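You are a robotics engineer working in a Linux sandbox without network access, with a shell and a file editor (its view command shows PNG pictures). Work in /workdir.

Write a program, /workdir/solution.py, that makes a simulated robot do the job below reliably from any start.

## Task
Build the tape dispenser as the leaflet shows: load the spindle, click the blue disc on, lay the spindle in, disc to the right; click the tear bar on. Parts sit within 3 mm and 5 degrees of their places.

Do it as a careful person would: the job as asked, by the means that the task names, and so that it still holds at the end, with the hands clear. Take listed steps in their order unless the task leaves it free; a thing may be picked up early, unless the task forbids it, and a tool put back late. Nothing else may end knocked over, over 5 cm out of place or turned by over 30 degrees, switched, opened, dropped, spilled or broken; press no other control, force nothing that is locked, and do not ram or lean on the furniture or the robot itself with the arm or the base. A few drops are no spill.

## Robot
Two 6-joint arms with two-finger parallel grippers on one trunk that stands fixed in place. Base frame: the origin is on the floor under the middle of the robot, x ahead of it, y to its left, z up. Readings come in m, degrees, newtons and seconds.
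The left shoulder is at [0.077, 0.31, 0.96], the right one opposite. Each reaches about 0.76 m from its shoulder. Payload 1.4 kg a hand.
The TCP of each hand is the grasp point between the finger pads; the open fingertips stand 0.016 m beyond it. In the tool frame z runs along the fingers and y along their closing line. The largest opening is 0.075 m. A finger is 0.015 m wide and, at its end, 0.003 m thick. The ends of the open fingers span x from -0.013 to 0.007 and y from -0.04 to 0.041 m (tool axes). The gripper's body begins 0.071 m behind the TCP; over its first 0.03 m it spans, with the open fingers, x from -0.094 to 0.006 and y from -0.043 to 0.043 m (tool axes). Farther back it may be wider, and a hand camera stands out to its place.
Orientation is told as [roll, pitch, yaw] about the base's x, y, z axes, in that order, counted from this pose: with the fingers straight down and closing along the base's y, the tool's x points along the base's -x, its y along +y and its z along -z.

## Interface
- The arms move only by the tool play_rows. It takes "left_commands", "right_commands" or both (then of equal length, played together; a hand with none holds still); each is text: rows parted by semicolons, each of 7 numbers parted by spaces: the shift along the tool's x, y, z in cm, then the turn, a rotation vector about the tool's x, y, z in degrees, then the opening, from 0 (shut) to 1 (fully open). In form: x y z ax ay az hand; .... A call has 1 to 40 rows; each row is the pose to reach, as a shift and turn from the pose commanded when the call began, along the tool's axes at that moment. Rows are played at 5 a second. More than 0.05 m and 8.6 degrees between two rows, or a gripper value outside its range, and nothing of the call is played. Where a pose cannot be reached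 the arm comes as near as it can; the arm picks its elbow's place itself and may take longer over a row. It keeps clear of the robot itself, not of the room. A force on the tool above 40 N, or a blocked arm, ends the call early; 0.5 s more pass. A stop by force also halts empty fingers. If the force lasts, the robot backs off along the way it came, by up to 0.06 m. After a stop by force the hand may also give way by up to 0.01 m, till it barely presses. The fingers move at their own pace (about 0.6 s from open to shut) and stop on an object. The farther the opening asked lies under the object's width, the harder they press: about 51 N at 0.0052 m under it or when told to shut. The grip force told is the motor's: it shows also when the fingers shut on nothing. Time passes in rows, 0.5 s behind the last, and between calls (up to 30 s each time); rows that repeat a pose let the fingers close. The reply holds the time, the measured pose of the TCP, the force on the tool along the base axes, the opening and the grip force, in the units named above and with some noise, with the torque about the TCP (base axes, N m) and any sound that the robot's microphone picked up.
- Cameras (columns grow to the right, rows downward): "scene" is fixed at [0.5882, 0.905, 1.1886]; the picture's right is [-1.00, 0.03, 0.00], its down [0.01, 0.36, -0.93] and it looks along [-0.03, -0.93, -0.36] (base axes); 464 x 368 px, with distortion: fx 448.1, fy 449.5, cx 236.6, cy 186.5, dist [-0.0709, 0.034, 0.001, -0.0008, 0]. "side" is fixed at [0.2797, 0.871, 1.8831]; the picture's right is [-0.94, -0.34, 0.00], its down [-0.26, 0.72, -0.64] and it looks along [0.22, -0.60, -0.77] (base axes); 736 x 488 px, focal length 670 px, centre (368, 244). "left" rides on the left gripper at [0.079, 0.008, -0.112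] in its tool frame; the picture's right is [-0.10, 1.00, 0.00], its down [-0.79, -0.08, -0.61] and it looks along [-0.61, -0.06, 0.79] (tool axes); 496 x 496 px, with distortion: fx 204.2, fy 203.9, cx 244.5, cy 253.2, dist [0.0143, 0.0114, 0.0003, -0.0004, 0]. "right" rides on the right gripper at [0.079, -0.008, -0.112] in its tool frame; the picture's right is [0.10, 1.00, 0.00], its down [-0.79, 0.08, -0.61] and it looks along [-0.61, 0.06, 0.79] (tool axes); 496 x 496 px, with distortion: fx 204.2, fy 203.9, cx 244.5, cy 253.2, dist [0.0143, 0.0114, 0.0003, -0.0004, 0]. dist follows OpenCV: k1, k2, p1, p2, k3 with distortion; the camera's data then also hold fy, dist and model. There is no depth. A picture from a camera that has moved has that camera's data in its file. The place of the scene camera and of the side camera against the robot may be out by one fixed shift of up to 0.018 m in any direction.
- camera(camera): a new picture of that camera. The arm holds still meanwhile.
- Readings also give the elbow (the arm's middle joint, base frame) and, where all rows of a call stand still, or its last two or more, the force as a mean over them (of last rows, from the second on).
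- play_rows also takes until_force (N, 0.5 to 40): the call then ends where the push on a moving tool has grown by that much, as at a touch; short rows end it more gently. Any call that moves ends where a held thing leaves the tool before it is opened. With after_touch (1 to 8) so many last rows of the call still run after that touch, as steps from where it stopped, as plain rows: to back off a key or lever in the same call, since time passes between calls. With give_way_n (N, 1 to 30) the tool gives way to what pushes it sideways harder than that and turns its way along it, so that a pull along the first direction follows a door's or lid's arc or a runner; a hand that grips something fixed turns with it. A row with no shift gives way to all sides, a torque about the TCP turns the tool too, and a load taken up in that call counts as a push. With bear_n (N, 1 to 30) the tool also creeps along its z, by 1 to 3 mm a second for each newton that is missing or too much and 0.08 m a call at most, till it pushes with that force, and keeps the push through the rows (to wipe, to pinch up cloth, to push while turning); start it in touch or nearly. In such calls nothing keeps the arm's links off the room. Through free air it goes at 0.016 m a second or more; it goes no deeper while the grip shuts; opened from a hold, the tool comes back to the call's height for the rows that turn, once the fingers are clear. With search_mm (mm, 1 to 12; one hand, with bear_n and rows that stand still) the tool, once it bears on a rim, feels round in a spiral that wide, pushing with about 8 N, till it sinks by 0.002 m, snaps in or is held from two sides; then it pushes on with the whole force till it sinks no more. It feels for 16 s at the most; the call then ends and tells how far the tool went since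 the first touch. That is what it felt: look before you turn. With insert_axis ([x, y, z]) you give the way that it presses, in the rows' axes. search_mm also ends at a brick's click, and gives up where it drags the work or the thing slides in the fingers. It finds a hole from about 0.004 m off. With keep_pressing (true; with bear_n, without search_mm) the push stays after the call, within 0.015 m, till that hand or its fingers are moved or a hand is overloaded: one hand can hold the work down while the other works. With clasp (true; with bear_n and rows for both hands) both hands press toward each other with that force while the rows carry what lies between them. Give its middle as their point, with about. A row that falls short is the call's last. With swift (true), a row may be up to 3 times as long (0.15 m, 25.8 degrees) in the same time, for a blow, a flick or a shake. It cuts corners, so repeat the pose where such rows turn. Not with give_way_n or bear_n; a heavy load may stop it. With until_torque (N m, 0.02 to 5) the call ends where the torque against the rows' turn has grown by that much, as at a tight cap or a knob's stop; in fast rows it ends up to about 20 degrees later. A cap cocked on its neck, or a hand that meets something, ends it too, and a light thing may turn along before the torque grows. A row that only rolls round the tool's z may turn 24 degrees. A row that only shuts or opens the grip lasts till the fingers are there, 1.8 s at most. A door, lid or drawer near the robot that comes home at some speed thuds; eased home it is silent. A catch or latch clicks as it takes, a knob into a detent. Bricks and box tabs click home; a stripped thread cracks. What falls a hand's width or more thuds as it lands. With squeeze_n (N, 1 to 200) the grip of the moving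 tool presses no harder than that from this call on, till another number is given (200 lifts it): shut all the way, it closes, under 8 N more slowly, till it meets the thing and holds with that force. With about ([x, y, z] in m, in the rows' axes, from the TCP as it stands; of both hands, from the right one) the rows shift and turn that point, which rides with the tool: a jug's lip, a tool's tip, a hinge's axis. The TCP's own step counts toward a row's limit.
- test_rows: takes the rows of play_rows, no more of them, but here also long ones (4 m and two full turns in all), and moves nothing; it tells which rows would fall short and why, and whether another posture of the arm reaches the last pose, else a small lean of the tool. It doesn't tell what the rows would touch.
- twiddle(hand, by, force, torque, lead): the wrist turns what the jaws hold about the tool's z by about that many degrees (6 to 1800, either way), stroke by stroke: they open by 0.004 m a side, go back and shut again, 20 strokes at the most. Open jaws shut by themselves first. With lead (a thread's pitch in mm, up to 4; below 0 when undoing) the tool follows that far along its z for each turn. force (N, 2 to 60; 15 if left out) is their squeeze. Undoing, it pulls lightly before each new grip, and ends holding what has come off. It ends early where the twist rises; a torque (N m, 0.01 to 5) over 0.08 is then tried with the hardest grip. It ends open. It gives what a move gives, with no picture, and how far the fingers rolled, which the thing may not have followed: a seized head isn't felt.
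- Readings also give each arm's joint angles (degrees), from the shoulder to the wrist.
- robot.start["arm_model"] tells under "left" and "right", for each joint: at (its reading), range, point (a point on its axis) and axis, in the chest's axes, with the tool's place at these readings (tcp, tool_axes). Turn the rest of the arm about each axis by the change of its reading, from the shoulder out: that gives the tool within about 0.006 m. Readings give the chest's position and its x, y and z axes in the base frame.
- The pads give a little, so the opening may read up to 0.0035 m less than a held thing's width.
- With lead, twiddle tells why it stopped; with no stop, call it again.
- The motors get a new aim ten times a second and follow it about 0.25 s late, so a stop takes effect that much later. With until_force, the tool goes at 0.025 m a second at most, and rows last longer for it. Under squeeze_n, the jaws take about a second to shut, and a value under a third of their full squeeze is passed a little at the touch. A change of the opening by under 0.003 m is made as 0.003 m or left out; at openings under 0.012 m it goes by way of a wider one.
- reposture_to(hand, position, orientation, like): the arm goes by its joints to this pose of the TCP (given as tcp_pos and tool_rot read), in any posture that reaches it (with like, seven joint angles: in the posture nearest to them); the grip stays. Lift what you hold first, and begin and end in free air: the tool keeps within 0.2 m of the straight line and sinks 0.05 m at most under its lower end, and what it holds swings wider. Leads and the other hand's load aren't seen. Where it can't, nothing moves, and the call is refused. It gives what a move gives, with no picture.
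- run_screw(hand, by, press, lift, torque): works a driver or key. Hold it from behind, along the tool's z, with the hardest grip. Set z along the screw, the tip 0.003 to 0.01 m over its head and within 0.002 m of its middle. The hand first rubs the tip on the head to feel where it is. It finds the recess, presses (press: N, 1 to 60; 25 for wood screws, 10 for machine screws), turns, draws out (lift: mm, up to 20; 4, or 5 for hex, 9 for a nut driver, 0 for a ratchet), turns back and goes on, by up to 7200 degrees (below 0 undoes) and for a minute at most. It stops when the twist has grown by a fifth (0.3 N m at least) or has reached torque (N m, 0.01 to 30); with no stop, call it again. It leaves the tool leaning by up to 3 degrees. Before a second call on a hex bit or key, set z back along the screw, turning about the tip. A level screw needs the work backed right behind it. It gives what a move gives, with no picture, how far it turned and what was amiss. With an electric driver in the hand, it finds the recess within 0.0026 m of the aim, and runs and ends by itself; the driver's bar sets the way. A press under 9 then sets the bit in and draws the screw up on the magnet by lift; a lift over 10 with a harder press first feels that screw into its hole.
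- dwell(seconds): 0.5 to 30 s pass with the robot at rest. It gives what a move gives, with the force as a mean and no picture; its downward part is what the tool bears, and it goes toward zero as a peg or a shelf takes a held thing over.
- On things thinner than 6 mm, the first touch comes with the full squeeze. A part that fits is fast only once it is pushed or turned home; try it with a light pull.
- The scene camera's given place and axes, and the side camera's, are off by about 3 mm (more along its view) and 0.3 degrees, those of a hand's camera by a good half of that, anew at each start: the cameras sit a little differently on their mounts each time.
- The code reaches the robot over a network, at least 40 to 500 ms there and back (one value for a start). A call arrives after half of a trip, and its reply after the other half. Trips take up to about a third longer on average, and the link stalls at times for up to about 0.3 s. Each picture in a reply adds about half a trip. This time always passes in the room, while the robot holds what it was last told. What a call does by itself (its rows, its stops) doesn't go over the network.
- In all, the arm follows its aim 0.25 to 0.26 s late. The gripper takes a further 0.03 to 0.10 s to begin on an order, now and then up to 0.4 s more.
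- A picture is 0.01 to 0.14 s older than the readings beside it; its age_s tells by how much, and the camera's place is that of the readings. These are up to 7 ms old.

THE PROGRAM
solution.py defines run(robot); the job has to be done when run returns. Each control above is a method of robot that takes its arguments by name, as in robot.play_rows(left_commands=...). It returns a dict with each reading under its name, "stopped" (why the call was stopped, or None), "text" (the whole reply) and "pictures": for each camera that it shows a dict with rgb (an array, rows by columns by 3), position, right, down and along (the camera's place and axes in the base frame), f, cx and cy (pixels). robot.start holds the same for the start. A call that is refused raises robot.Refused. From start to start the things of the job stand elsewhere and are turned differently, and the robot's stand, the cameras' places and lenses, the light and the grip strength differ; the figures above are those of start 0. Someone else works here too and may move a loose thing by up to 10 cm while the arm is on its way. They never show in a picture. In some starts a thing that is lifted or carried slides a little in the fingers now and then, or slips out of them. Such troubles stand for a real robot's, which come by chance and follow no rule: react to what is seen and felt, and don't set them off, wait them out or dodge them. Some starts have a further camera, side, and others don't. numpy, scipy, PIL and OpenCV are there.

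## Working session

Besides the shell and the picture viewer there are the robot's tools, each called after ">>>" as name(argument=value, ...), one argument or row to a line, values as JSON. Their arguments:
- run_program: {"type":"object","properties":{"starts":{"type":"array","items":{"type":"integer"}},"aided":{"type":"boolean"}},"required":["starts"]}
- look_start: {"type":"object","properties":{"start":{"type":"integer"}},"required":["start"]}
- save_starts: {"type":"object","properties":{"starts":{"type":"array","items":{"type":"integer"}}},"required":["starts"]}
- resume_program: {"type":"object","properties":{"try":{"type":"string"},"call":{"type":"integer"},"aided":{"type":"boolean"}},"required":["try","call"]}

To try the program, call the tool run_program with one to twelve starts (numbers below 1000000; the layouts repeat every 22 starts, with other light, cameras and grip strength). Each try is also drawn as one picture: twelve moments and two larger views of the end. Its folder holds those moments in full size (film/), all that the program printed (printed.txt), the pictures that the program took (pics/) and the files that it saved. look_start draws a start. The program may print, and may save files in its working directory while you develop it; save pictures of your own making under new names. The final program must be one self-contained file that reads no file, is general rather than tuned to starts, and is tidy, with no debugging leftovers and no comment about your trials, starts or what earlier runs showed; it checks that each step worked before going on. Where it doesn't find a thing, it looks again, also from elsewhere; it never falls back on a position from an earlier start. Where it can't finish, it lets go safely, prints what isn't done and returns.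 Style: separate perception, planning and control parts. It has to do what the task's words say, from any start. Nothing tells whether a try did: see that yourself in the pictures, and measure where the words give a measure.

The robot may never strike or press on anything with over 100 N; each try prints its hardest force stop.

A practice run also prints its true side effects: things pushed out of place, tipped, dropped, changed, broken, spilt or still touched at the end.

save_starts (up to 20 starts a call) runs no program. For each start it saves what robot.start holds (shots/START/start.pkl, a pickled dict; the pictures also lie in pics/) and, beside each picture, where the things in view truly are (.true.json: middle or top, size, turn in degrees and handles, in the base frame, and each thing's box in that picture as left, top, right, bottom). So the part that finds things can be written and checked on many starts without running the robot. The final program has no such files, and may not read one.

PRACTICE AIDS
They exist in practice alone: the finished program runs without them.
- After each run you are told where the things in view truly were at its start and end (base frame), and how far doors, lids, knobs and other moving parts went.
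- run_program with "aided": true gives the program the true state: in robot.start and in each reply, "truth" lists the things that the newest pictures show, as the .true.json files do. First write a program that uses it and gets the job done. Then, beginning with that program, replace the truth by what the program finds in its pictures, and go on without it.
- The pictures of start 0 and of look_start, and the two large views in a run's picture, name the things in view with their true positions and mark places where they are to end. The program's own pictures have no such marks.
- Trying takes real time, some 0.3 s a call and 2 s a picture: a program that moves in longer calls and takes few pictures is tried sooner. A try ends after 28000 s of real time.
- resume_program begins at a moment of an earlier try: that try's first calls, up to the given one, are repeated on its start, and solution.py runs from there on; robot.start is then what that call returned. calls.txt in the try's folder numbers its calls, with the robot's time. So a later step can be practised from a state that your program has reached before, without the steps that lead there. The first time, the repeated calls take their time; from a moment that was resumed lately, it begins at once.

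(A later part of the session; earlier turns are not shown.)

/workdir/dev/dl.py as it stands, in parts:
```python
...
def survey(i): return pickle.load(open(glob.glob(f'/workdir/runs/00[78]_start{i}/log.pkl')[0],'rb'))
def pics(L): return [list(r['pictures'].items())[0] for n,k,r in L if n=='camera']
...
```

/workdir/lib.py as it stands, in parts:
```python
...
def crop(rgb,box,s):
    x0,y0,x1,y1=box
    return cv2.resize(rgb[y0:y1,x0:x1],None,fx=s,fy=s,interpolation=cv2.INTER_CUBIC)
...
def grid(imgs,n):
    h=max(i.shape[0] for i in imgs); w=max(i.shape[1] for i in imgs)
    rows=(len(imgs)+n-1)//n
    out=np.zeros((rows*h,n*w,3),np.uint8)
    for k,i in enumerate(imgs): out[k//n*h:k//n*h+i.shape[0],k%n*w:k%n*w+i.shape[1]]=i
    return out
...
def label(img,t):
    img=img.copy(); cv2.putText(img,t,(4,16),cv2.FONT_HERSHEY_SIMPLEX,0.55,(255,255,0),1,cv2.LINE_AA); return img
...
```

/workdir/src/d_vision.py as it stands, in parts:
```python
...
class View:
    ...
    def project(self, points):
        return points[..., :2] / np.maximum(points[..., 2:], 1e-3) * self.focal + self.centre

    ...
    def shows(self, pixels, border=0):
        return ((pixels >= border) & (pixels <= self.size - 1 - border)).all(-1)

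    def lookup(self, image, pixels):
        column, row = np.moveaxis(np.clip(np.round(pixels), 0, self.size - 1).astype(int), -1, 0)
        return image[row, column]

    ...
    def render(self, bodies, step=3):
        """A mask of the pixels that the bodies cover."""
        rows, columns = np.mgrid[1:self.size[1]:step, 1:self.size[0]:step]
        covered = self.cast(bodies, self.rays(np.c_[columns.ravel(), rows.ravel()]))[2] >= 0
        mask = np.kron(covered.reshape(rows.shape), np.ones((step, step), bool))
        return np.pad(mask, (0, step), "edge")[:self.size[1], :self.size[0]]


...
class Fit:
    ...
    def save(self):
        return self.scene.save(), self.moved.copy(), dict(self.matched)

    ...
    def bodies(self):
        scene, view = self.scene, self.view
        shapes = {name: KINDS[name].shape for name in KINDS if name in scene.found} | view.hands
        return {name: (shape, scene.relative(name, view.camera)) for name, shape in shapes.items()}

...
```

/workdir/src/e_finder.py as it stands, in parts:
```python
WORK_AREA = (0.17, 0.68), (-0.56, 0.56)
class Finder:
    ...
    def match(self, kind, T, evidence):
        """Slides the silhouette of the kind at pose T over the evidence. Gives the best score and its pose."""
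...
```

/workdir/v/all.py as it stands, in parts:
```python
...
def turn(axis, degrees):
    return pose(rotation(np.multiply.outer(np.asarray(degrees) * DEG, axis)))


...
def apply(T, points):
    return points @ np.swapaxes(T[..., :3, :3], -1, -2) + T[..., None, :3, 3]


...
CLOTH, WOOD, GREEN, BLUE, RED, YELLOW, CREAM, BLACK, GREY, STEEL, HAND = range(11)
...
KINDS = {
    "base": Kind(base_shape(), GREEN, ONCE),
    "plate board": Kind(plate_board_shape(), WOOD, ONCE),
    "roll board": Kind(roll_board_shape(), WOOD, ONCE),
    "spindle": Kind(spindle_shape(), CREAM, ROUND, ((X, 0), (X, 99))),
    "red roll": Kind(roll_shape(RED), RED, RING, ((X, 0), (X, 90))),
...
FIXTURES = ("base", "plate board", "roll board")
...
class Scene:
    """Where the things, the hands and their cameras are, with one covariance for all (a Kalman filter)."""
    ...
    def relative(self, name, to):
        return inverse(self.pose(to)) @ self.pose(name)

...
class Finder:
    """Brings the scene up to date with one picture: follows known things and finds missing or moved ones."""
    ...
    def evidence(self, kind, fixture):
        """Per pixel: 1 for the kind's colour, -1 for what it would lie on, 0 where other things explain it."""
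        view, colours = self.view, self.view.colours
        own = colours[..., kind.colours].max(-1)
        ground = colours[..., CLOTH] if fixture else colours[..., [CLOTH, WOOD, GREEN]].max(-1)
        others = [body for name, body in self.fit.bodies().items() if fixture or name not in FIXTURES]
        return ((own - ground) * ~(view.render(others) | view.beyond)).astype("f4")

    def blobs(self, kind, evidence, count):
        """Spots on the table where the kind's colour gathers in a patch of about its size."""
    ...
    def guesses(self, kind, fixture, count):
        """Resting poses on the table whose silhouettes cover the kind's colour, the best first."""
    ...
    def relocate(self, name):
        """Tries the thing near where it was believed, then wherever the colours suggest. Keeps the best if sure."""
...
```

```bash
cd /workdir; cat src/e_finder.py; cat dev/dl.py dev/rec.py dev/survey.py dev/t3.py lib.py
```

```text
WORK_AREA = (0.17, 0.68), (-0.56, 0.56)


class Finder:
    """Brings the scene up to date with one picture: follows known things and finds missing or moved ones."""

    ENOUGH_POINTS, SURE, DOUBTFUL = 20, 0.45, 0.35

    def __init__(self, scene, picture, side):
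        scene.read_arm(side, camera_pose(picture) @ inverse(scene.mounts[side]))
        self.scene, self.view = scene, View(picture, side, scene)
        self.fit = Fit(scene, self.view)

    def evidence(self, kind, fixture):
        """Per pixel: 1 for the kind's colour, -1 for what it would lie on, 0 where other things explain it."""
        view, colours = self.view, self.view.colours
        own = colours[..., kind.colours].max(-1)
        ground = colours[..., CLOTH] if fixture else colours[..., [CLOTH, WOOD, GREEN]].max(-1)
        others = [body for name, body in self.fit.bodies().items() if fixture or name not in FIXTURES]
        return ((own - ground) * ~(view.render(others) | view.beyond)).astype("f4")

    def blobs(self, kind, evidence, count):
        """Spots on the table where the kind's colour gathers in a patch of about its size."""
        view, radius = self.view, kind.shape.radius
        table = self.scene.relative("table", view.camera)
        spots = np.stack(np.meshgrid(*(np.arange(*span, radius / 6) for span in WORK_AREA), [0]), -1).reshape(-1, 3)
        colour, spokes = cv2.GaussianBlur(np.maximum(evidence, 0), (0, 0), 2), turn(Z, np.arange(0, 360, 22.5))[:, :3, 0]

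        def share(*radii):
            ring = np.concatenate([spokes * radius * r for r in radii]) + kind.rests[0][:3] @ [*kind.shape.middle, 1]
            pixels = view.project(apply(table, spots[:, None] + ring))
            return (view.lookup(colour, pixels) * view.shows(pixels)).mean(1)

        score, best = share(0.15, 0.35, 0.5, 0.65) - share(1.1, 1.4), []
        while len(best) < count and score.max() > 0.03:
            best.append(spots[score.argmax()])
            score[np.linalg.norm(spots - best[-1], axis=1) < 1.2 * radius] = 0
        return best

    def match(self, kind, T, evidence):
        """Slides the silhouette of the kind at pose T over the evidence. Gives the best score and its pose."""
        view, table = self.view, self.scene.relative("table", self.view.camera)
        outline = view.project(apply(table @ T, kind.outline))
        low, high = np.maximum(outline.min(0), -100), np.minimum(outline.max(0), view.size + 100)
        if (high - low).min() < 3:
            return 0, T
        step, border, slide = np.sqrt(np.prod(high - low)) / 32, 3, 14
        counts = ((high - low) / step).astype(int) + 2 * (border + slide) + 2
        grid = np.stack(np.meshgrid(*map(np.arange, counts)), -1) * step + low - (border + slide) * step
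        inner = grid[slide:-slide, slide:-slide]
        covered = view.cast([(kind.shape, table @ T)], view.rays(inner.reshape(-1, 2)))[2] >= 0
        covered = covered.reshape(inner.shape[:2]).astype("f4")
        surround = cv2.dilate(covered, np.ones((2 * border + 1,) * 2)) - covered
        patch = cv2.remap(evidence, grid.astype("f4"), None, cv2.INTER_LINEAR)
        scores = cv2.matchTemplate(patch, covered, cv2.TM_CCORR) / (covered.sum() + 1)
        scores -= 0.6 * cv2.matchTemplate(np.maximum(patch, 0), surround, cv2.TM_CCORR) / (surround.sum() + 1)
        offset = (np.array(np.unravel_index(scores.argmax(), scores.shape))[::-1] - slide) * step
        middle, eye = apply(T, kind.shape.middle[None]), inverse(table)[:3, 3]
        ray = view.rays(view.project(apply(table, middle)) + offset)[0] @ table[:3, :3]
        return scores.max(), pose(p=eye + ray * (middle[0, 2] - eye[2]) / min(ray[2], -0.05) - middle[0]) @ T

    def guesses(self, kind, fixture, count):
        """Resting poses on the table whose silhouettes cover the kind's colour, the best first."""
        evidence, rated = self.evidence(kind, fixture), []
        for spot in self.blobs(kind, evidence, 2 if fixture else 4):
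            for rest in kind.rests:
                upright = abs(rest[2, 2]) > 0.99
                span = 360 / len(kind.symmetry) if upright else 360
                for T in pose(p=spot + (not fixture) * BOARD_TOP * MM * Z) @ turn(Z, np.arange(0, span, 15)) @ rest:
                    rated.append(self.match(kind, T, evidence))
        rated = [self.match(kind, T, evidence) for _, T in sorted(rated, key=lambda item: -item[0])[:8 * count]]
        rated.sort(key=lambda item: -item[0])
        best = []
        for score, T in rated:
            inside = all(low < x < high for x, (low, high) in zip(T[:2, 3], WORK_AREA))
            if inside and score > max(0.15, 0.6 * rated[0][0]) and not any(self.alike(kind, T, other) for other in best):
                best.append(T)
        return best[:count]

    @staticmethod
    def alike(kind, a, b):
        gap = twist_of(inverse(a) @ b @ kind.symmetry)
        near = np.linalg.norm(gap[:, :3], axis=1) < max(0.02, kind.shape.radius / 3)
        return (near & (np.linalg.norm(gap[:, 3:], axis=1) < 25 * DEG)).any()

    def rating(self, name):
        count, share = self.fit.support(self.scene.riders(name), creases=name in FIXTURES)
        return share * count / (count + 5) if count >= self.ENOUGH_POINTS else 0

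    def relocate(self, name):
        """Tries the thing near where it was believed, then wherever the colours suggest. Keeps the best if sure."""
        scene, fit, kind = self.scene, self.fit, KINDS[name]
        before, fixture = fit.save(), name in FIXTURES
        fit.drop([name] + scene.riders(name))
        scene.found.discard(name)
        trials = []
        for T in self.guesses(kind, fixture, 4):
            loose = spread((25, 25, 0.2), (0.05, 0.05, 10)) if fixture else spread((20, 20, 8), (10, 10, 10))
            trials.append((T, np.kron(np.eye(2), np.abs(T[:3, :3].T)) @ loose))
        fresh, best = fit.save(), (self.SURE, before)
        self.log = []
        for T, loose in trials:
            fit.restore(fresh)
            fit.put(name, "table", T, loose)
            fit.run(scene.riders(name), 0 if fixture else 1)
            rating = self.rating(name)
            self.log.append((rating, scene.pose(name)))
            if rating > best[0]:
                best = rating, fit.save()
        fit.restore(best[1])
        return best[1] is not before
import sys, glob, pickle, types, time
sys.path.insert(0,'/workdir')
import lib
from lib import save, grid, label, crop
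exec(compile(''.join(open(f).read() for f in sorted(glob.glob('/workdir/src/*.py'))),'/workdir/v/all.py','exec'))
open('/workdir/v/all.py','w').write(''.join(open(f).read() for f in sorted(glob.glob('/workdir/src/*.py'))))
np.set_printoptions(precision=2,suppress=True,linewidth=200)
U=np.array([1000]*3+[1/DEG]*3)
def survey(i): return pickle.load(open(glob.glob(f'/workdir/runs/00[78]_start{i}/log.pkl')[0],'rb'))
def pics(L): return [list(r['pictures'].items())[0] for n,k,r in L if n=='camera']
TN={'dispenser base':('base',.0485),'side plate board':('plate board',.012),'tape roll board':('roll board',.022),'side plate':('plate',.0465),'blue end disc':('disc',.007),'red tape roll':('red roll',0),'yellow tape roll':('yellow roll',0),'spacer ring':('spacer',0),'tape spindle':('spindle',.0695),'tear bar':('tear bar',.0075)}
def true_poses(tr):
    out={}
    for t in tr:
        if t['name'] in TN:
            n,h=TN[t['name']]
            if n=='plate': n='second plate' if 'first plate' in out else 'first plate'
            R=turn(Z,t['yaw']+90)
            if n=='tear bar' and t['tilt']>60: R=R@turn(Y,90)
            T=pose(p=t['centre'])@R@shift(z=-h)
            if n in FIXTURES: T[2,3]=0.75
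            out[n]=(T,t['tilt'])
    return out
def overlay(fit,box=None,s=1,text='',gain=1):
    v=fit.view; box=box or (0,0,*v.size); im=np.clip(crop(v.rgb,box,s)*gain,0,255).astype('u1'); B=fit.bodies()
    for e in [fit.edges(n,B,True) for n in B if n in KINDS]+([fit.finger_edges()] if fit.scene.opening[v.side]>0.074 else []):
        for p,a,b in zip((e.pixels-box[:2]+.5)*s-.5,e.behind,e.ahead):
            cv2.circle(im,tuple(np.round(p*8).astype(int)),4 if s<2 else 7,(0,255,255) if a!=b else (255,0,255),-1,cv2.LINE_AA,3)
    return label(im,text)
def set_arm(sc,side,p): sc.read_arm(side,camera_pose(p)@inverse(sc.mounts[side]))
new_scene=Scene


# ---- development harness ----
import pickle as _pickle, time as _time, traceback as _tb
class Recorder:
    def __init__(s, robot):
        s._r = robot; s.start = robot.start; s.Refused = robot.Refused; s.log = [('start', {}, dict(robot.start))]
    def __getattr__(s, name):
        f = getattr(s._r, name)
        def call(**kw):
            try:
                rep = f(**kw)
            except s.Refused as e:
                s.log.append((name, kw, {'refused': str(e)})); raise
            s.log.append((name, kw, dict(rep))); return rep
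        return call
    def save(s):
        with open('log.pkl', 'wb') as f: _pickle.dump(s.log, f)
def run(robot):
    robot = Recorder(robot); K = {s: Kinematics(robot.start, s) for s in SIDES}
    cmd = {s: tool_pose(robot.start[s + '_tcp_pos'], robot.start[s + '_tool_rot']) for s in SIDES}
    def go(**goals):
        n = 1; Q = {}
        for s, G in goals.items():
            Q[s] = K[s].solve(cmd[s]), K[s].solve(G); d = twist_of(inverse(cmd[s]) @ G)
            assert K[s].margin(Q[s][1]) > 0, (s, Q[s][1] / DEG)
            n = max(n, int(np.linalg.norm(d[:3]) / 0.035) + 1, int(np.linalg.norm(d[3:]) / DEG / 6.5) + 1)
        kw = {}
        for s in goals:
            path = K[s].forward(np.linspace(*Q[s], n + 1)[1:]); d = twist_of(inverse(cmd[s]) @ path)
            kw[s + '_commands'] = ';'.join(' '.join('%.4f' % x for x in np.r_[r[:3] * 100, r[3:] / DEG, 1]) for r in [*d, d[-1]])
            cmd[s] = path[-1]
        rep = robot.play_rows(**kw)
    P = lambda s, x, y, z, pitch, yaw: tool_pose([x, SIGN[s] * y, z], [0, pitch, -SIGN[s] * yaw])
    go(**{s: P(s, 0.26, 0.22, 1.07, -25, 0) for s in SIDES})
    for s in SIDES: robot.camera(camera=s)
    go(**{s: P(s, 0.26, 0.40, 1.03, -20, 25) for s in SIDES})
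    for s in SIDES: robot.camera(camera=s)
    for s in SIDES:
        go(**{s: P(s, 0.38, 0.08, 1.0, -15, 15)}); robot.camera(camera=s)
        go(**{s: P(s, 0.42, 0.25, 0.99, -10, -10)}); robot.camera(camera=s)
        go(**{s: P(s, 0.26, 0.40, 1.03, -20, 25)})
    robot.save()
from dl import *
ORDER=['base','spindle','red roll','yellow roll','disc','roll board','plate board','spacer','tear bar']
def err(sc,n,TP):
    T=sc.pose(n); G,tilt=TP[n]; k=KINDS[n]; m=np.r_[k.shape.middle,1]
    if n=='tear bar': m=np.array([0,0,.0075,1])
    if n=='base': m[2]=0
    return np.linalg.norm((T@m-G@m)[:3])*1000
for i in map(int,sys.argv[1:]):
    L=survey(i); sc=Scene(L[0][2]); TP=true_poses(lib.truth(i)); print('start',i)
    for j,(side,p) in enumerate(pics(L)[:2]):
        t=time.time(); F=Finder(sc,p,side); F.fit.run([n for n in KINDS if n in sc.found],0,True); out=''
        for n in ORDER:
            if n not in sc.found:
                if n=='plate board' and side=='left': continue
                if n in('disc','tear bar') and side=='left': continue
                F.relocate(n); out+=' %s['%n[:3]+' '.join('%.2f%s'%(r,'' if np.linalg.norm((T@np.r_[KINDS[n].shape.middle,1]-TP[n][0]@np.r_[KINDS[n].shape.middle,1])[:2])<.03 else 'x') for r,T in F.log)+']'
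                if n=='plate board' and n in sc.found:
                    for k,m in ((1,'first plate'),(-1,'second plate')): F.fit.put(m,n,shift(HOLDER_X*MM,k*HOLDER_Y*MM,BOARD_TOP*MM),spread(.5,1))
        F.fit.run([n for n in KINDS if n in sc.found],2,True); F.fit.commit(); print(' %.1fs'%(time.time()-t),out)
    print('   ',' '.join('%s %.0f'%(n[:3],err(sc,n,TP)) if n in sc.found else n.upper() for n in ORDER))
import pickle, json, glob, os, numpy as np, cv2
from PIL import Image
def st(i): return pickle.load(open(f'/workdir/shots/{i}/start.pkl','rb'))
def truth(i):
    out={}
    for f in sorted(glob.glob(f'/workdir/shots/{i}/pics/*.true.json')):
        for t in json.load(open(f))['things']:
            out[(t['name'],tuple(t['centre']))]=t
    return list(out.values())
def crop(rgb,box,s):
    x0,y0,x1,y1=box
    return cv2.resize(rgb[y0:y1,x0:x1],None,fx=s,fy=s,interpolation=cv2.INTER_CUBIC)
def save(name,img): Image.fromarray(img).save('/workdir/v/'+name+'.png')
def grid(imgs,n):
    h=max(i.shape[0] for i in imgs); w=max(i.shape[1] for i in imgs)
    rows=(len(imgs)+n-1)//n
    out=np.zeros((rows*h,n*w,3),np.uint8)
    for k,i in enumerate(imgs): out[k//n*h:k//n*h+i.shape[0],k%n*w:k%n*w+i.shape[1]]=i
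    return out
def shots(run): 
    return [(os.path.basename(f)[5:-4],pickle.load(open(f,'rb'))) for f in sorted(glob.glob(f'/workdir/runs/{run}/**/shot_*.pkl',recursive=True))]
def pic(s): return list(s[1]['pictures'].values())[0]
def label(img,t):
    img=img.copy(); cv2.putText(img,t,(4,16),cv2.FONT_HERSHEY_SIMPLEX,0.55,(255,255,0),1,cv2.LINE_AA); return img
def proj(p,P):
    R=np.array([p['right'],p['down'],p['along']]); c=(np.atleast_2d(P)-p['position'])@R.T
    K=np.array([[p['f'],0,p['cx']],[0,p.get('fy',p['f']),p['cy']],[0,0,1.]])
    return cv2.projectPoints(c,np.zeros(3),np.zeros(3),K,np.array(p.get('dist',np.zeros(5)),float))[0][:,0]
def T(i,name): return [t for t in truth(i) if t['name']==name]
```

```bash
cd /workdir; export OMP_NUM_THREADS=1 OPENBLAS_NUM_THREADS=1; cd dev; cat > t5.py <<'EOF'
from dl import *
L=survey(int(sys.argv[1])); P=pics(L)
save('a',grid([label(P[k][1]['rgb'],str(k)) for k in (0,1,4,5,6,7)],3))
EOF
python t5.py 2; ls ../start0/pics; cat t4.py
```

```text
000_left.json
000_left.png
000_right.json
000_right.png
000_scene.json
000_scene.png
000_side.json
000_side.png
from dl import *
COL=np.array([(90,40,160),(200,140,60),(0,200,100),(0,100,255),(255,0,0),(255,255,0),(255,255,220),(40,40,40),(130,130,130),(190,200,255),(70,70,70)])
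ims=[]
for i,j in ((1,0),(4,0),(7,1)):
    L=survey(i); sc=Scene(L[0][2]); side,p=pics(L)[j]; F=Finder(sc,p,side); v=F.view
    c=COL[v.colours.argmax(-1)]*(v.colours.max(-1,keepdims=True)>0.3)+(v.colours.max(-1,keepdims=True)<=0.3)*np.array([255,0,255])
    im=np.clip(crop(v.rgb,(0,0,496,260),1.6),0,255).astype('u1')
    for n in ('base','red roll','spindle','roll board'):
        print(n,len(KINDS[n].inside),len(KINDS[n].shell))
        for T in F.guesses(KINDS[n],n in FIXTURES,1):
            for q in v.project(apply(sc.relative('table',v.camera)@T,KINDS[n].outline))*1.6: cv2.circle(im,tuple(np.round(q).astype(int)),1,(0,255,255),-1)
    ims+=[im,cv2.resize(c[:260].astype('u1'),None,fx=1.6,fy=1.6,interpolation=0)]
save('a',grid(ims,2))
```

View /workdir/v/a.png

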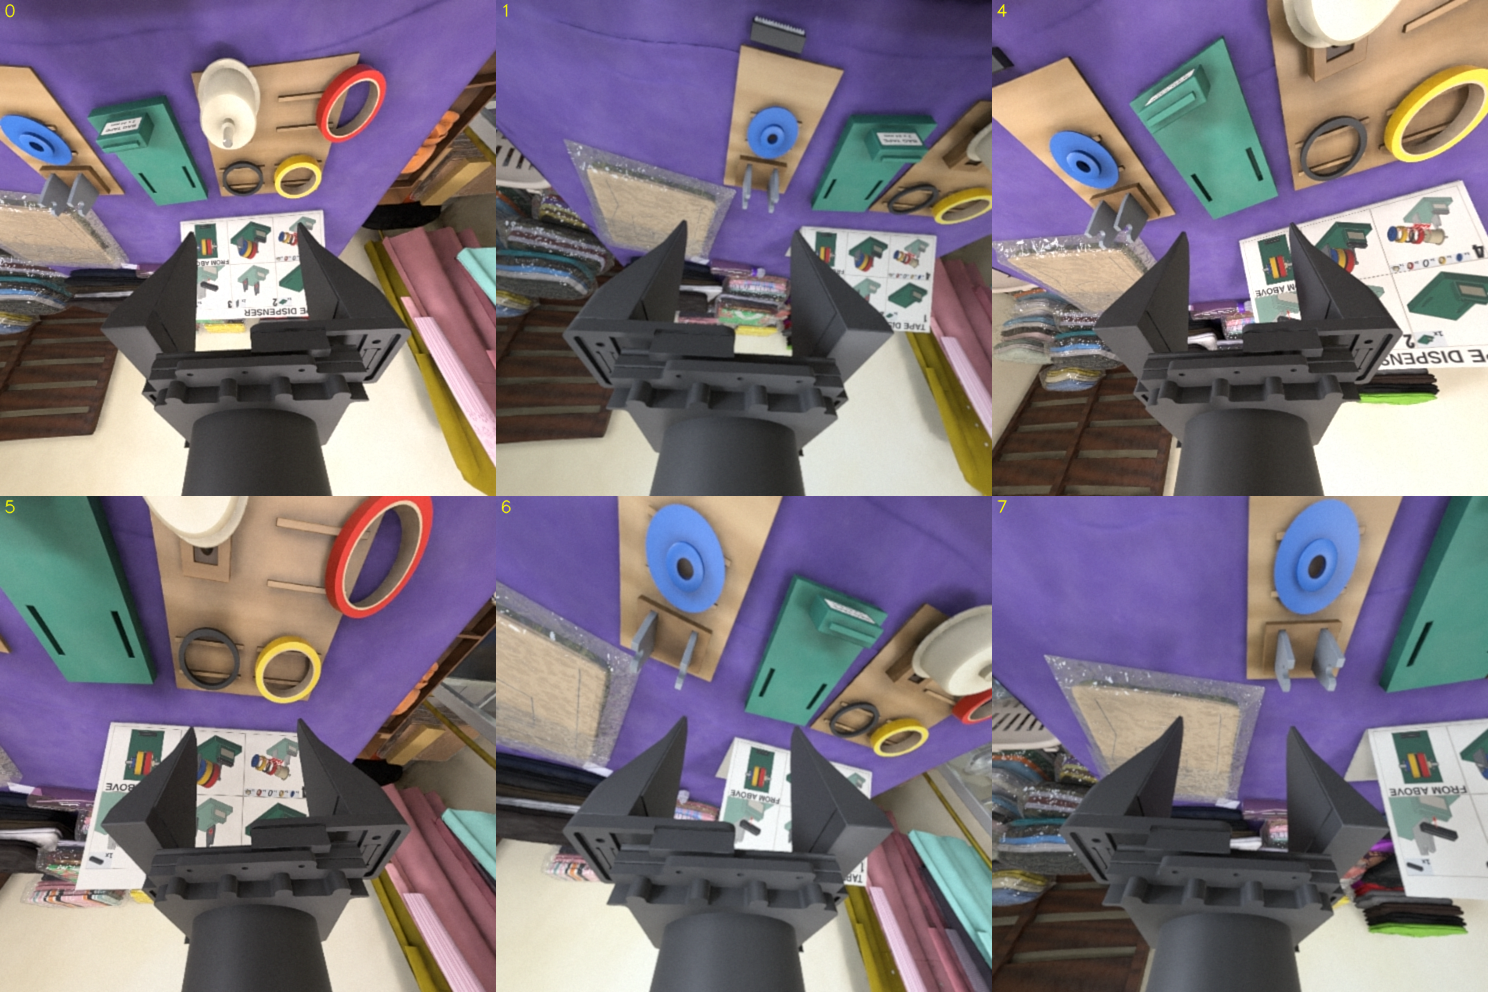

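View /workdir/start0/pics/000_side.png

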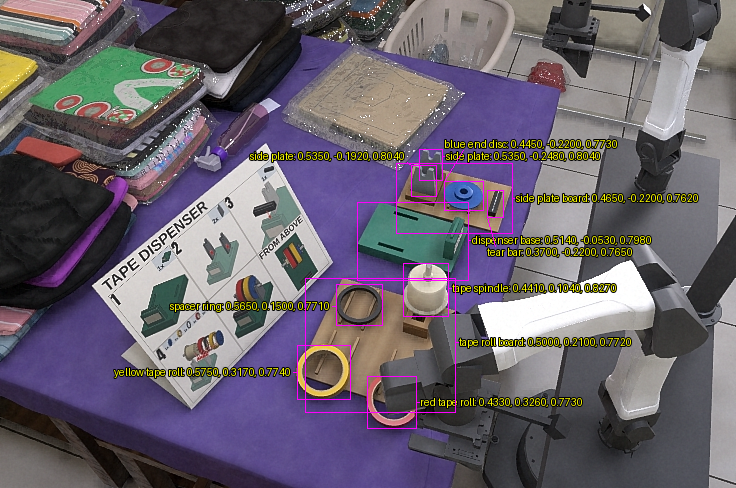

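```bash
cd /workdir/dev; export OMP_NUM_THREADS=1 OPENBLAS_NUM_THREADS=1; cat > t6.py <<'EOF'
from dl import *
ims=[]
for i,j,n in ((1,0,'spacer'),(2,0,'spacer'),(0,1,'tear bar'),(3,1,'tear bar')):
    L=survey(i); sc=Scene(L[0][2]); side,p=pics(L)[j]; F=Finder(sc,p,side); v=F.view
    for m in ['base','spindle','red roll','yellow roll','disc','roll board','plate board']: F.relocate(m)
    ev=F.evidence(KINDS[n],False)
    im=np.clip(crop(v.rgb,(0,0,496,260),1.5),0,255).astype('u1')
    e=np.clip(crop(ev,(0,0,496,260),1.5)*127+127,0,255).astype('u1'); e=np.dstack([e]*3)
    for k,s in enumerate(F.blobs(KINDS[n],ev,8)):
        q=v.project(apply(sc.relative('table',v.camera),s[None]))[0]*1.5
        cv2.putText(e,str(k),tuple(q.astype(int)),0,0.6,(255,0,0),2)
    ims+=[im,e]
save('a',grid(ims,2))
EOF
python t6.py
```

```text
(no output)
```

View /workdir/v/a.png

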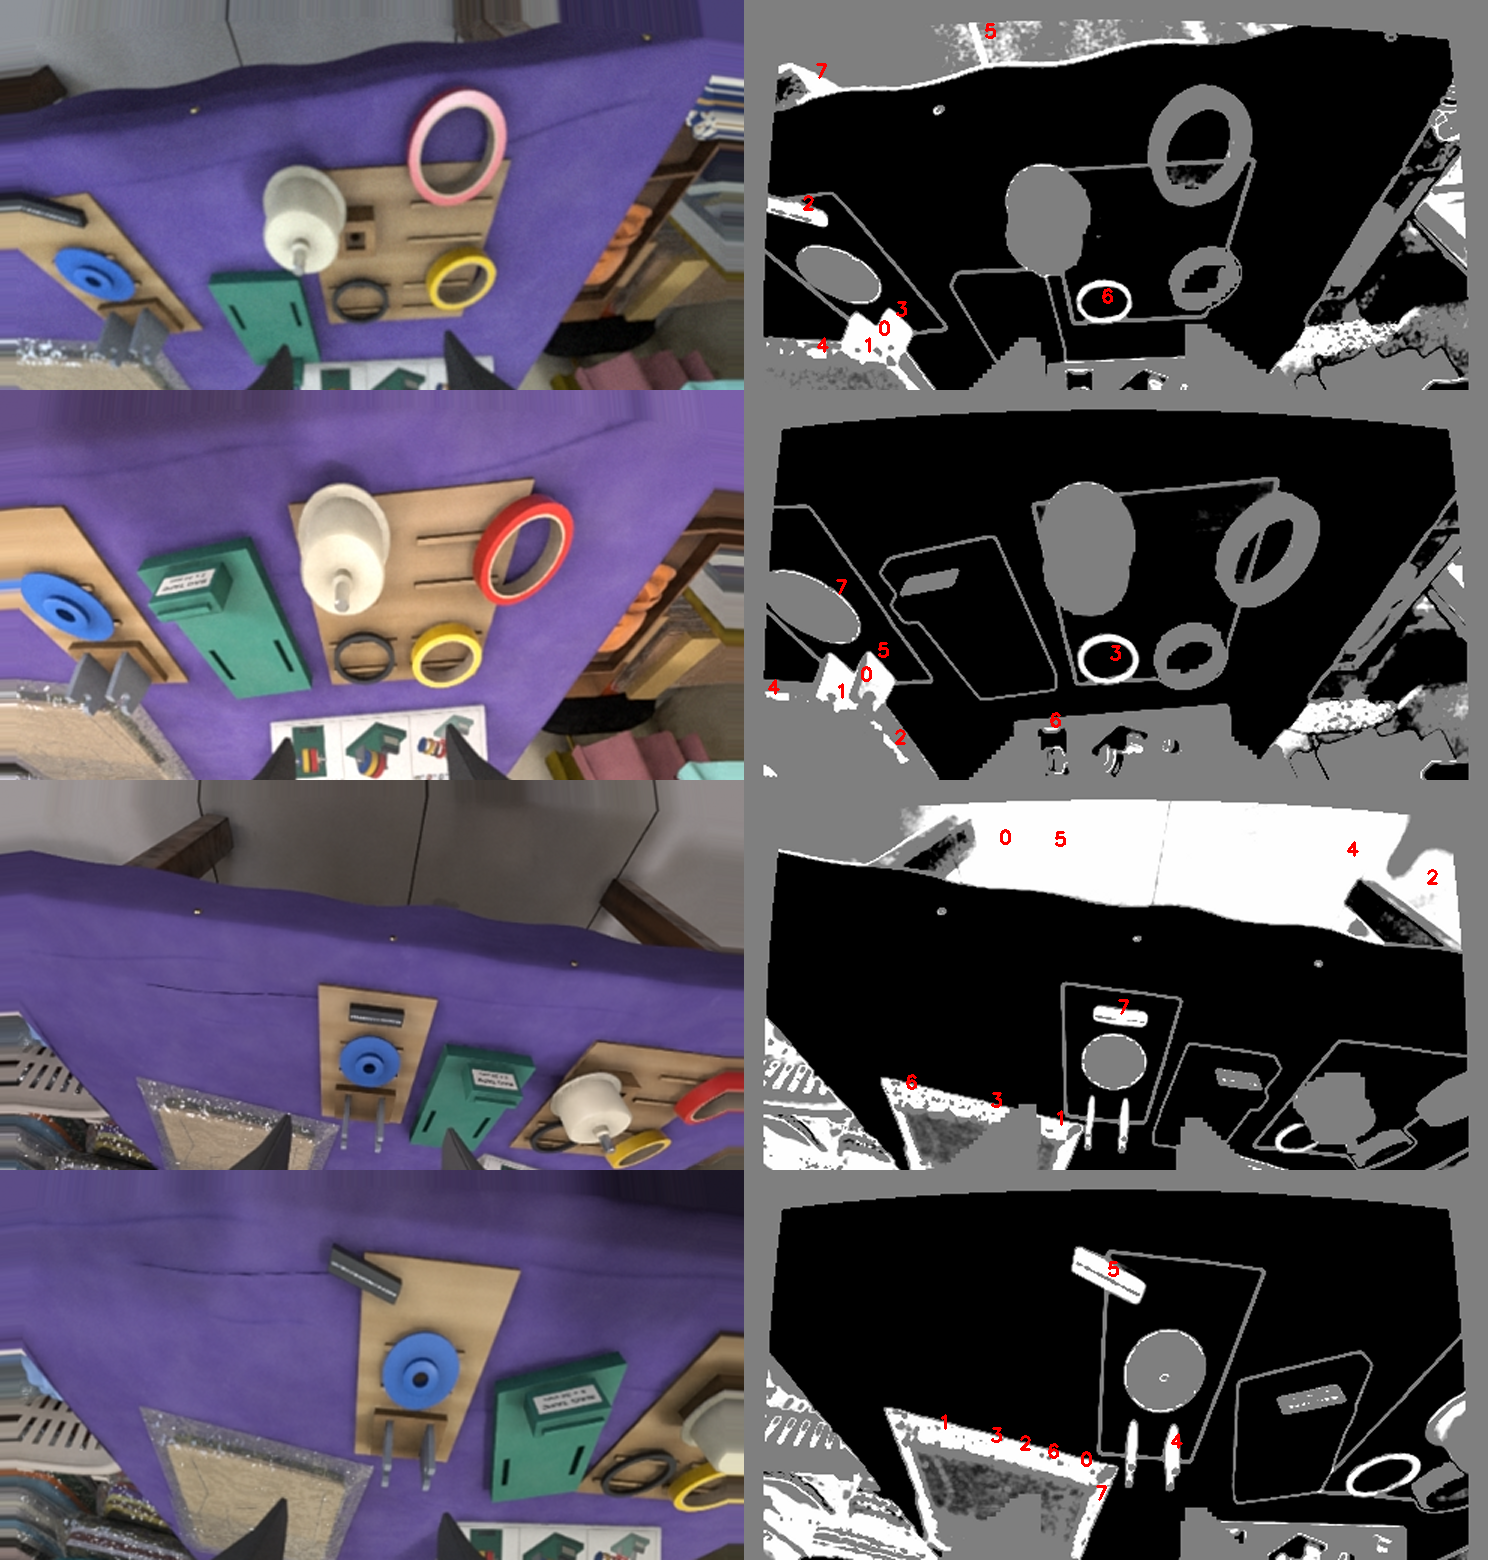

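```bash
cd /workdir/dev; export OMP_NUM_THREADS=1 OPENBLAS_NUM_THREADS=1; python - <<'EOF'
import re
p='/workdir/src/e_finder.py'; s=open(p).read()
old=s[s.index('    def evidence('):s.index('    def match(')]
new='''    def evidence(self, kind, fixture):
        """Per pixel: 1 for the kind's colour, -1 for what it would lie on, a little under 0 for other known things."""
        view, colours = self.view, self.view.colours
        own = colours[..., kind.colours].max(-1)
        ground = colours[..., CLOTH] if fixture else colours[..., [CLOTH, WOOD, GREEN]].max(-1)
        others = [body for name, body in self.fit.bodies().items() if fixture or name not in FIXTURES]
        return np.where(view.render(others) | view.beyond, -0.01, own - ground).astype("f4")

    def blobs(self, kind, evidence, count):
        """Spots on the table where the kind's colour gathers in a patch of about its size."""
        view, radius = self.view, kind.shape.radius
        table = self.scene.relative("table", view.camera)
        spots = np.stack(np.meshgrid(*(np.arange(*span, radius / 6) for span in WORK_AREA), [0]), -1).reshape(-1, 3)
        spokes = turn(Z, np.arange(0, 360, 22.5))[:, :3, 0]

        def share(mask, *radii):
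            ring = np.concatenate([spokes * radius * r for r in radii]) + kind.rests[0][:3] @ [*kind.shape.middle, 1]
            pixels = view.project(apply(table, spots[:, None] + ring))
            return (view.lookup(cv2.GaussianBlur(mask.astype("f4"), (0, 0), 1.5), pixels) * view.shows(pixels)).mean(1)

        score, best = share(evidence > 0.3, 0.15, 0.35, 0.5, 0.65) * share(evidence < 0, 1.1, 1.3, 1.6) ** 4, []
        while len(best) < count and score.max() > 0.01:
            best.append(spots[score.argmax()])
            score[np.linalg.norm(spots - best[-1], axis=1) < 1.2 * radius] = 0
        return best

'''
open(p,'w').write(s.replace(old,new))
EOF
python t3.py 0 1 2 3 4 5 6 7 8 9 10 > /tmp/a.txt & python t3.py 11 12 13 14 15 16 17 18 19 20 21 > /tmp/b.txt; wait; cat /tmp/a.txt /tmp/b.txt | cut -c1-260
```

```text
start 0
 1.9s  bas[0.77 0.41x 0.23x 0.19x] spi[0.61 0.41 0.41 0.45x] red[0.67 0.24] yel[0.52 0.34] rol[0.72 0.54 0.38 0.42] spa[0.14x 0.30x]
 1.4s  dis[0.60 0.60] pla[0.61 0.78] spa[0.35x 0.33x 0.29x] tea[0.34x 0.00x 0.29x 0.28x]
    bas 12 spi 9 red 7 yel 10 dis 18 rol 9 pla 14 SPACER TEAR BAR
start 1
 2.0s  bas[0.41 0.74 0.41] spi[0.63 0.28 0.27 0.32] red[0.44] yel[0.56 0.29] rol[0.67 0.55 0.41 0.39] spa[0.71 0.22x]
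 1.4s  red[] dis[0.62 0.58] pla[0.62 0.50] tea[0.66 0.64 0.68 0.65]
    bas 9 spi 7 RED ROLL yel 1 dis 18 rol 3 pla 13 spa 5 tea 14
start 2
 1.9s  bas[0.82 0.51 0.82] spi[0.66 0.35 0.28 0.37] red[0.63] yel[0.48 0.20] rol[0.67 0.58 0.39 0.39] spa[0.78 0.15x]
 1.3s  dis[0.60 0.58] pla[0.46 0.55 0.12x 0.13x] tea[0.59 0.61 0.48 0.66]
    bas 4 spi 4 red 5 yel 5 dis 7 rol 4 pla 3 spa 4 tea 4
start 3
 1.9s  bas[0.82 0.50 0.82 0.49] spi[0.58 0.33 0.27 0.30] red[0.66] yel[0.65 0.34] rol[0.44 0.45 0.75 0.64] spa[0.15x]
 1.4s  dis[0.63 0.58] pla[0.60 0.49] spa[0.66 0.22x 0.22x] tea[0.42x 0.41x 0.36x 0.45x]
    bas 9 spi 8 red 8 yel 11 dis 14 rol 9 pla 9 spa 16 TEAR BAR
start 4
 1.7s  bas[0.82 0.55 0.82] spi[0.64 0.33 0.45 0.31] red[0.49] yel[0.49] rol[0.74 0.58 0.36 0.39] spa[0.17x 0.74]
 1.2s  dis[0.58 0.57] pla[0.53 0.70] tea[0.00x 0.52x 0.10x 0.35x]
    bas 5 spi 5 red 10 yel 10 dis 9 rol 7 pla 4 spa 8 tea 159
start 5
 1.9s  bas[0.79 0.45 0.77 0.36x] spi[0.60 0.42 0.45 0.27] red[0.66] yel[0.55] rol[0.61 0.76 0.43 0.43] spa[0.20x 0.76]
 1.2s  dis[0.58 0.58] pla[0.53 0.71] tea[0.72 0.69 0.70 0.68]
    bas 7 spi 6 red 7 yel 10 dis 11 rol 7 pla 7 spa 8 tea 5
start 6
 1.8s  bas[0.81 0.52 0.81 0.55] spi[0.58 0.38 0.46 0.29] red[0.64] yel[0.55] rol[0.58 0.74 0.47 0.44] spa[0.19x 0.32x]
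 1.3s  dis[0.58 0.56] pla[0.54 0.68] spa[0.23x 0.18x] tea[0.61 0.64 0.62 0.63]
    bas 7 spi 7 red 5 yel 10 dis 11 rol 7 pla 8 SPACER tea 7
start 7
 1.7s  bas[0.74 0.45 0.56 0.22] spi[0.60 0.35 0.39 0.26] red[0.51] yel[0.49] rol[0.68 0.56 0.41 0.42] spa[0.16x]
 1.4s  dis[0.63 0.60] pla[0.49 0.69] spa[0.28x 0.31x] tea[0.69 0.74 0.62 0.54]
    bas 6 spi 4 red 7 yel 8 dis 8 rol 7 pla 5 SPACER tea 3
start 8
 1.8s  bas[0.73 0.43 0.65 0.27] spi[0.70 0.31 0.33 0.28] red[0.63] yel[0.50] rol[0.71 0.47 0.49 0.57] spa[0.21x 0.70]
 1.3s  dis[0.60 0.60] pla[0.74 0.56] tea[0.35x 0.29x 0.32x 0.24x]
    bas 6 spi 5 red 6 yel 8 dis 10 rol 6 pla 5 spa 6 TEAR BAR
start 9
 1.8s  bas[0.79 0.52 0.53 0.43] spi[0.67 0.33 0.33 0.34] red[0.63] yel[0.51 0.29] rol[0.75 0.61 0.43 0.41] spa[0.14x 0.24x]
 1.4s  dis[0.58 0.58] pla[0.48 0.60] spa[0.30x 0.29x 0.25x] tea[0.69 0.67 0.50 0.39]
    bas 7 spi 4 red 5 yel 7 dis 9 rol 6 pla 8 SPACER tea 12
start 10
 1.8s  bas[0.75 0.35x 0.47 0.35x] spi[0.66 0.29 0.36 0.28] red[0.53] yel[0.59] rol[0.72 0.58 0.39 0.38] spa[0.79 0.18x]
 1.2s  dis[0.65 0.59] pla[0.67 0.50] tea[0.66 0.63 0.60 0.61]
    bas 7 spi 5 red 6 yel 2 dis 14 rol 3 pla 10 spa 4 tea 9
start 11
 2.1s  bas[0.78 0.39x 0.30x 0.36x] spi[0.62 0.42 0.40 0.28] red[0.59] yel[0.48] rol[0.73 0.56 0.38 0.39] spa[0.21x]
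 1.3s  dis[0.61 0.58] pla[0.49 0.58] spa[0.28x 0.32x 0.24x] tea[0.69 0.71 0.59 0.63]
    bas 13 spi 12 red 13 yel 18 dis 15 rol 13 pla 13 SPACER tea 10
start 12
 1.8s  bas[0.72 0.36 0.72 0.27x] spi[0.54 0.41 0.33 0.17] red[] yel[0.30 0.52 0.00 0.18] rol[0.57 0.45 0.41 0.35] spa[0.18x 0.63]Traceback (most recent call last):
  File "/workdir/dev/t3.py", line 16, in <module>
    F.relocate(n); out+=' %s['%n[:3]+' '.join('%.2f%s'%(r,'' if np.linalg.norm((T@np.r_[KINDS[n].shape.middle,1]-TP[n][0]@np.r_[KINDS[n].shape.middle,1])[:2])<.03 else 'x') for r,T in F.log)+']'
                                     ~~~~~~~~^^^^^^^^^^^^^^^^^^^^^^^^^^^^^^^^^^^^^^^^^^^^^^^^^^^^^^^^^^^^^^^^^^^^^^^^^^^^^^^^^^^^^^^^^^^^^^^^^^^^^^^^^^^^^^^^^^^^^^^^^^^^^^^^^^^^^^^^^^^^^^^^^
  File "/workdir/dev/t3.py", line 16, in <genexpr>
    F.relocate(n); out+=' %s['%n[:3]+' '.join('%.2f%s'%(r,'' if np.linalg.norm((T@np.r_[KINDS[n].shape.middle,1]-TP[n][0]@np.r_[KINDS[n].shape.middle,1])[:2])<.03 else 'x') for r,T in F.log)+']'
                                                                                                                 ~~^^^
KeyError: 'plate board'
```

```bash
cd /workdir/dev; export OMP_NUM_THREADS=1 OPENBLAS_NUM_THREADS=1; cat > t6.py <<'EOF'
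from dl import *
ims=[]
for i,j,n in eval(sys.argv[1]):
    L=survey(i); sc=Scene(L[0][2]); side,p=pics(L)[j]; F=Finder(sc,p,side); v=F.view
    for m in ['base','spindle','red roll','yellow roll','disc','roll board','plate board']:
        if m!=n: F.relocate(m)
    ev=F.evidence(KINDS[n],False)
    im=np.clip(crop(v.rgb,(0,0,496,240),1.5),0,255).astype('u1')
    e=np.clip(crop(ev,(0,0,496,240),1.5)*127+127,0,255).astype('u1'); e=np.dstack([e]*3)
    tb=sc.relative('table',v.camera)
    for k,s in enumerate(F.blobs(KINDS[n],ev,4)):
        q=v.project(apply(tb,s[None]))[0]*1.5
        cv2.putText(e,str(k),tuple(q.astype(int)),0,0.6,(255,0,0),2)
    for T in F.guesses(KINDS[n],False,4):
        for q in v.project(apply(tb@T,KINDS[n].outline))*1.5: cv2.circle(im,tuple(np.round(q).astype(int)),1,(0,255,255),-1)
    ims+=[label(im,f'{i} {n}'),e]
save('a',grid(ims,2))
EOF
python t6.py "((0,1,'tear bar'),(4,1,'tear bar'),(6,0,'spacer'),(9,0,'spacer'),(12,0,'red roll'))"
```

```text
(no output)
```

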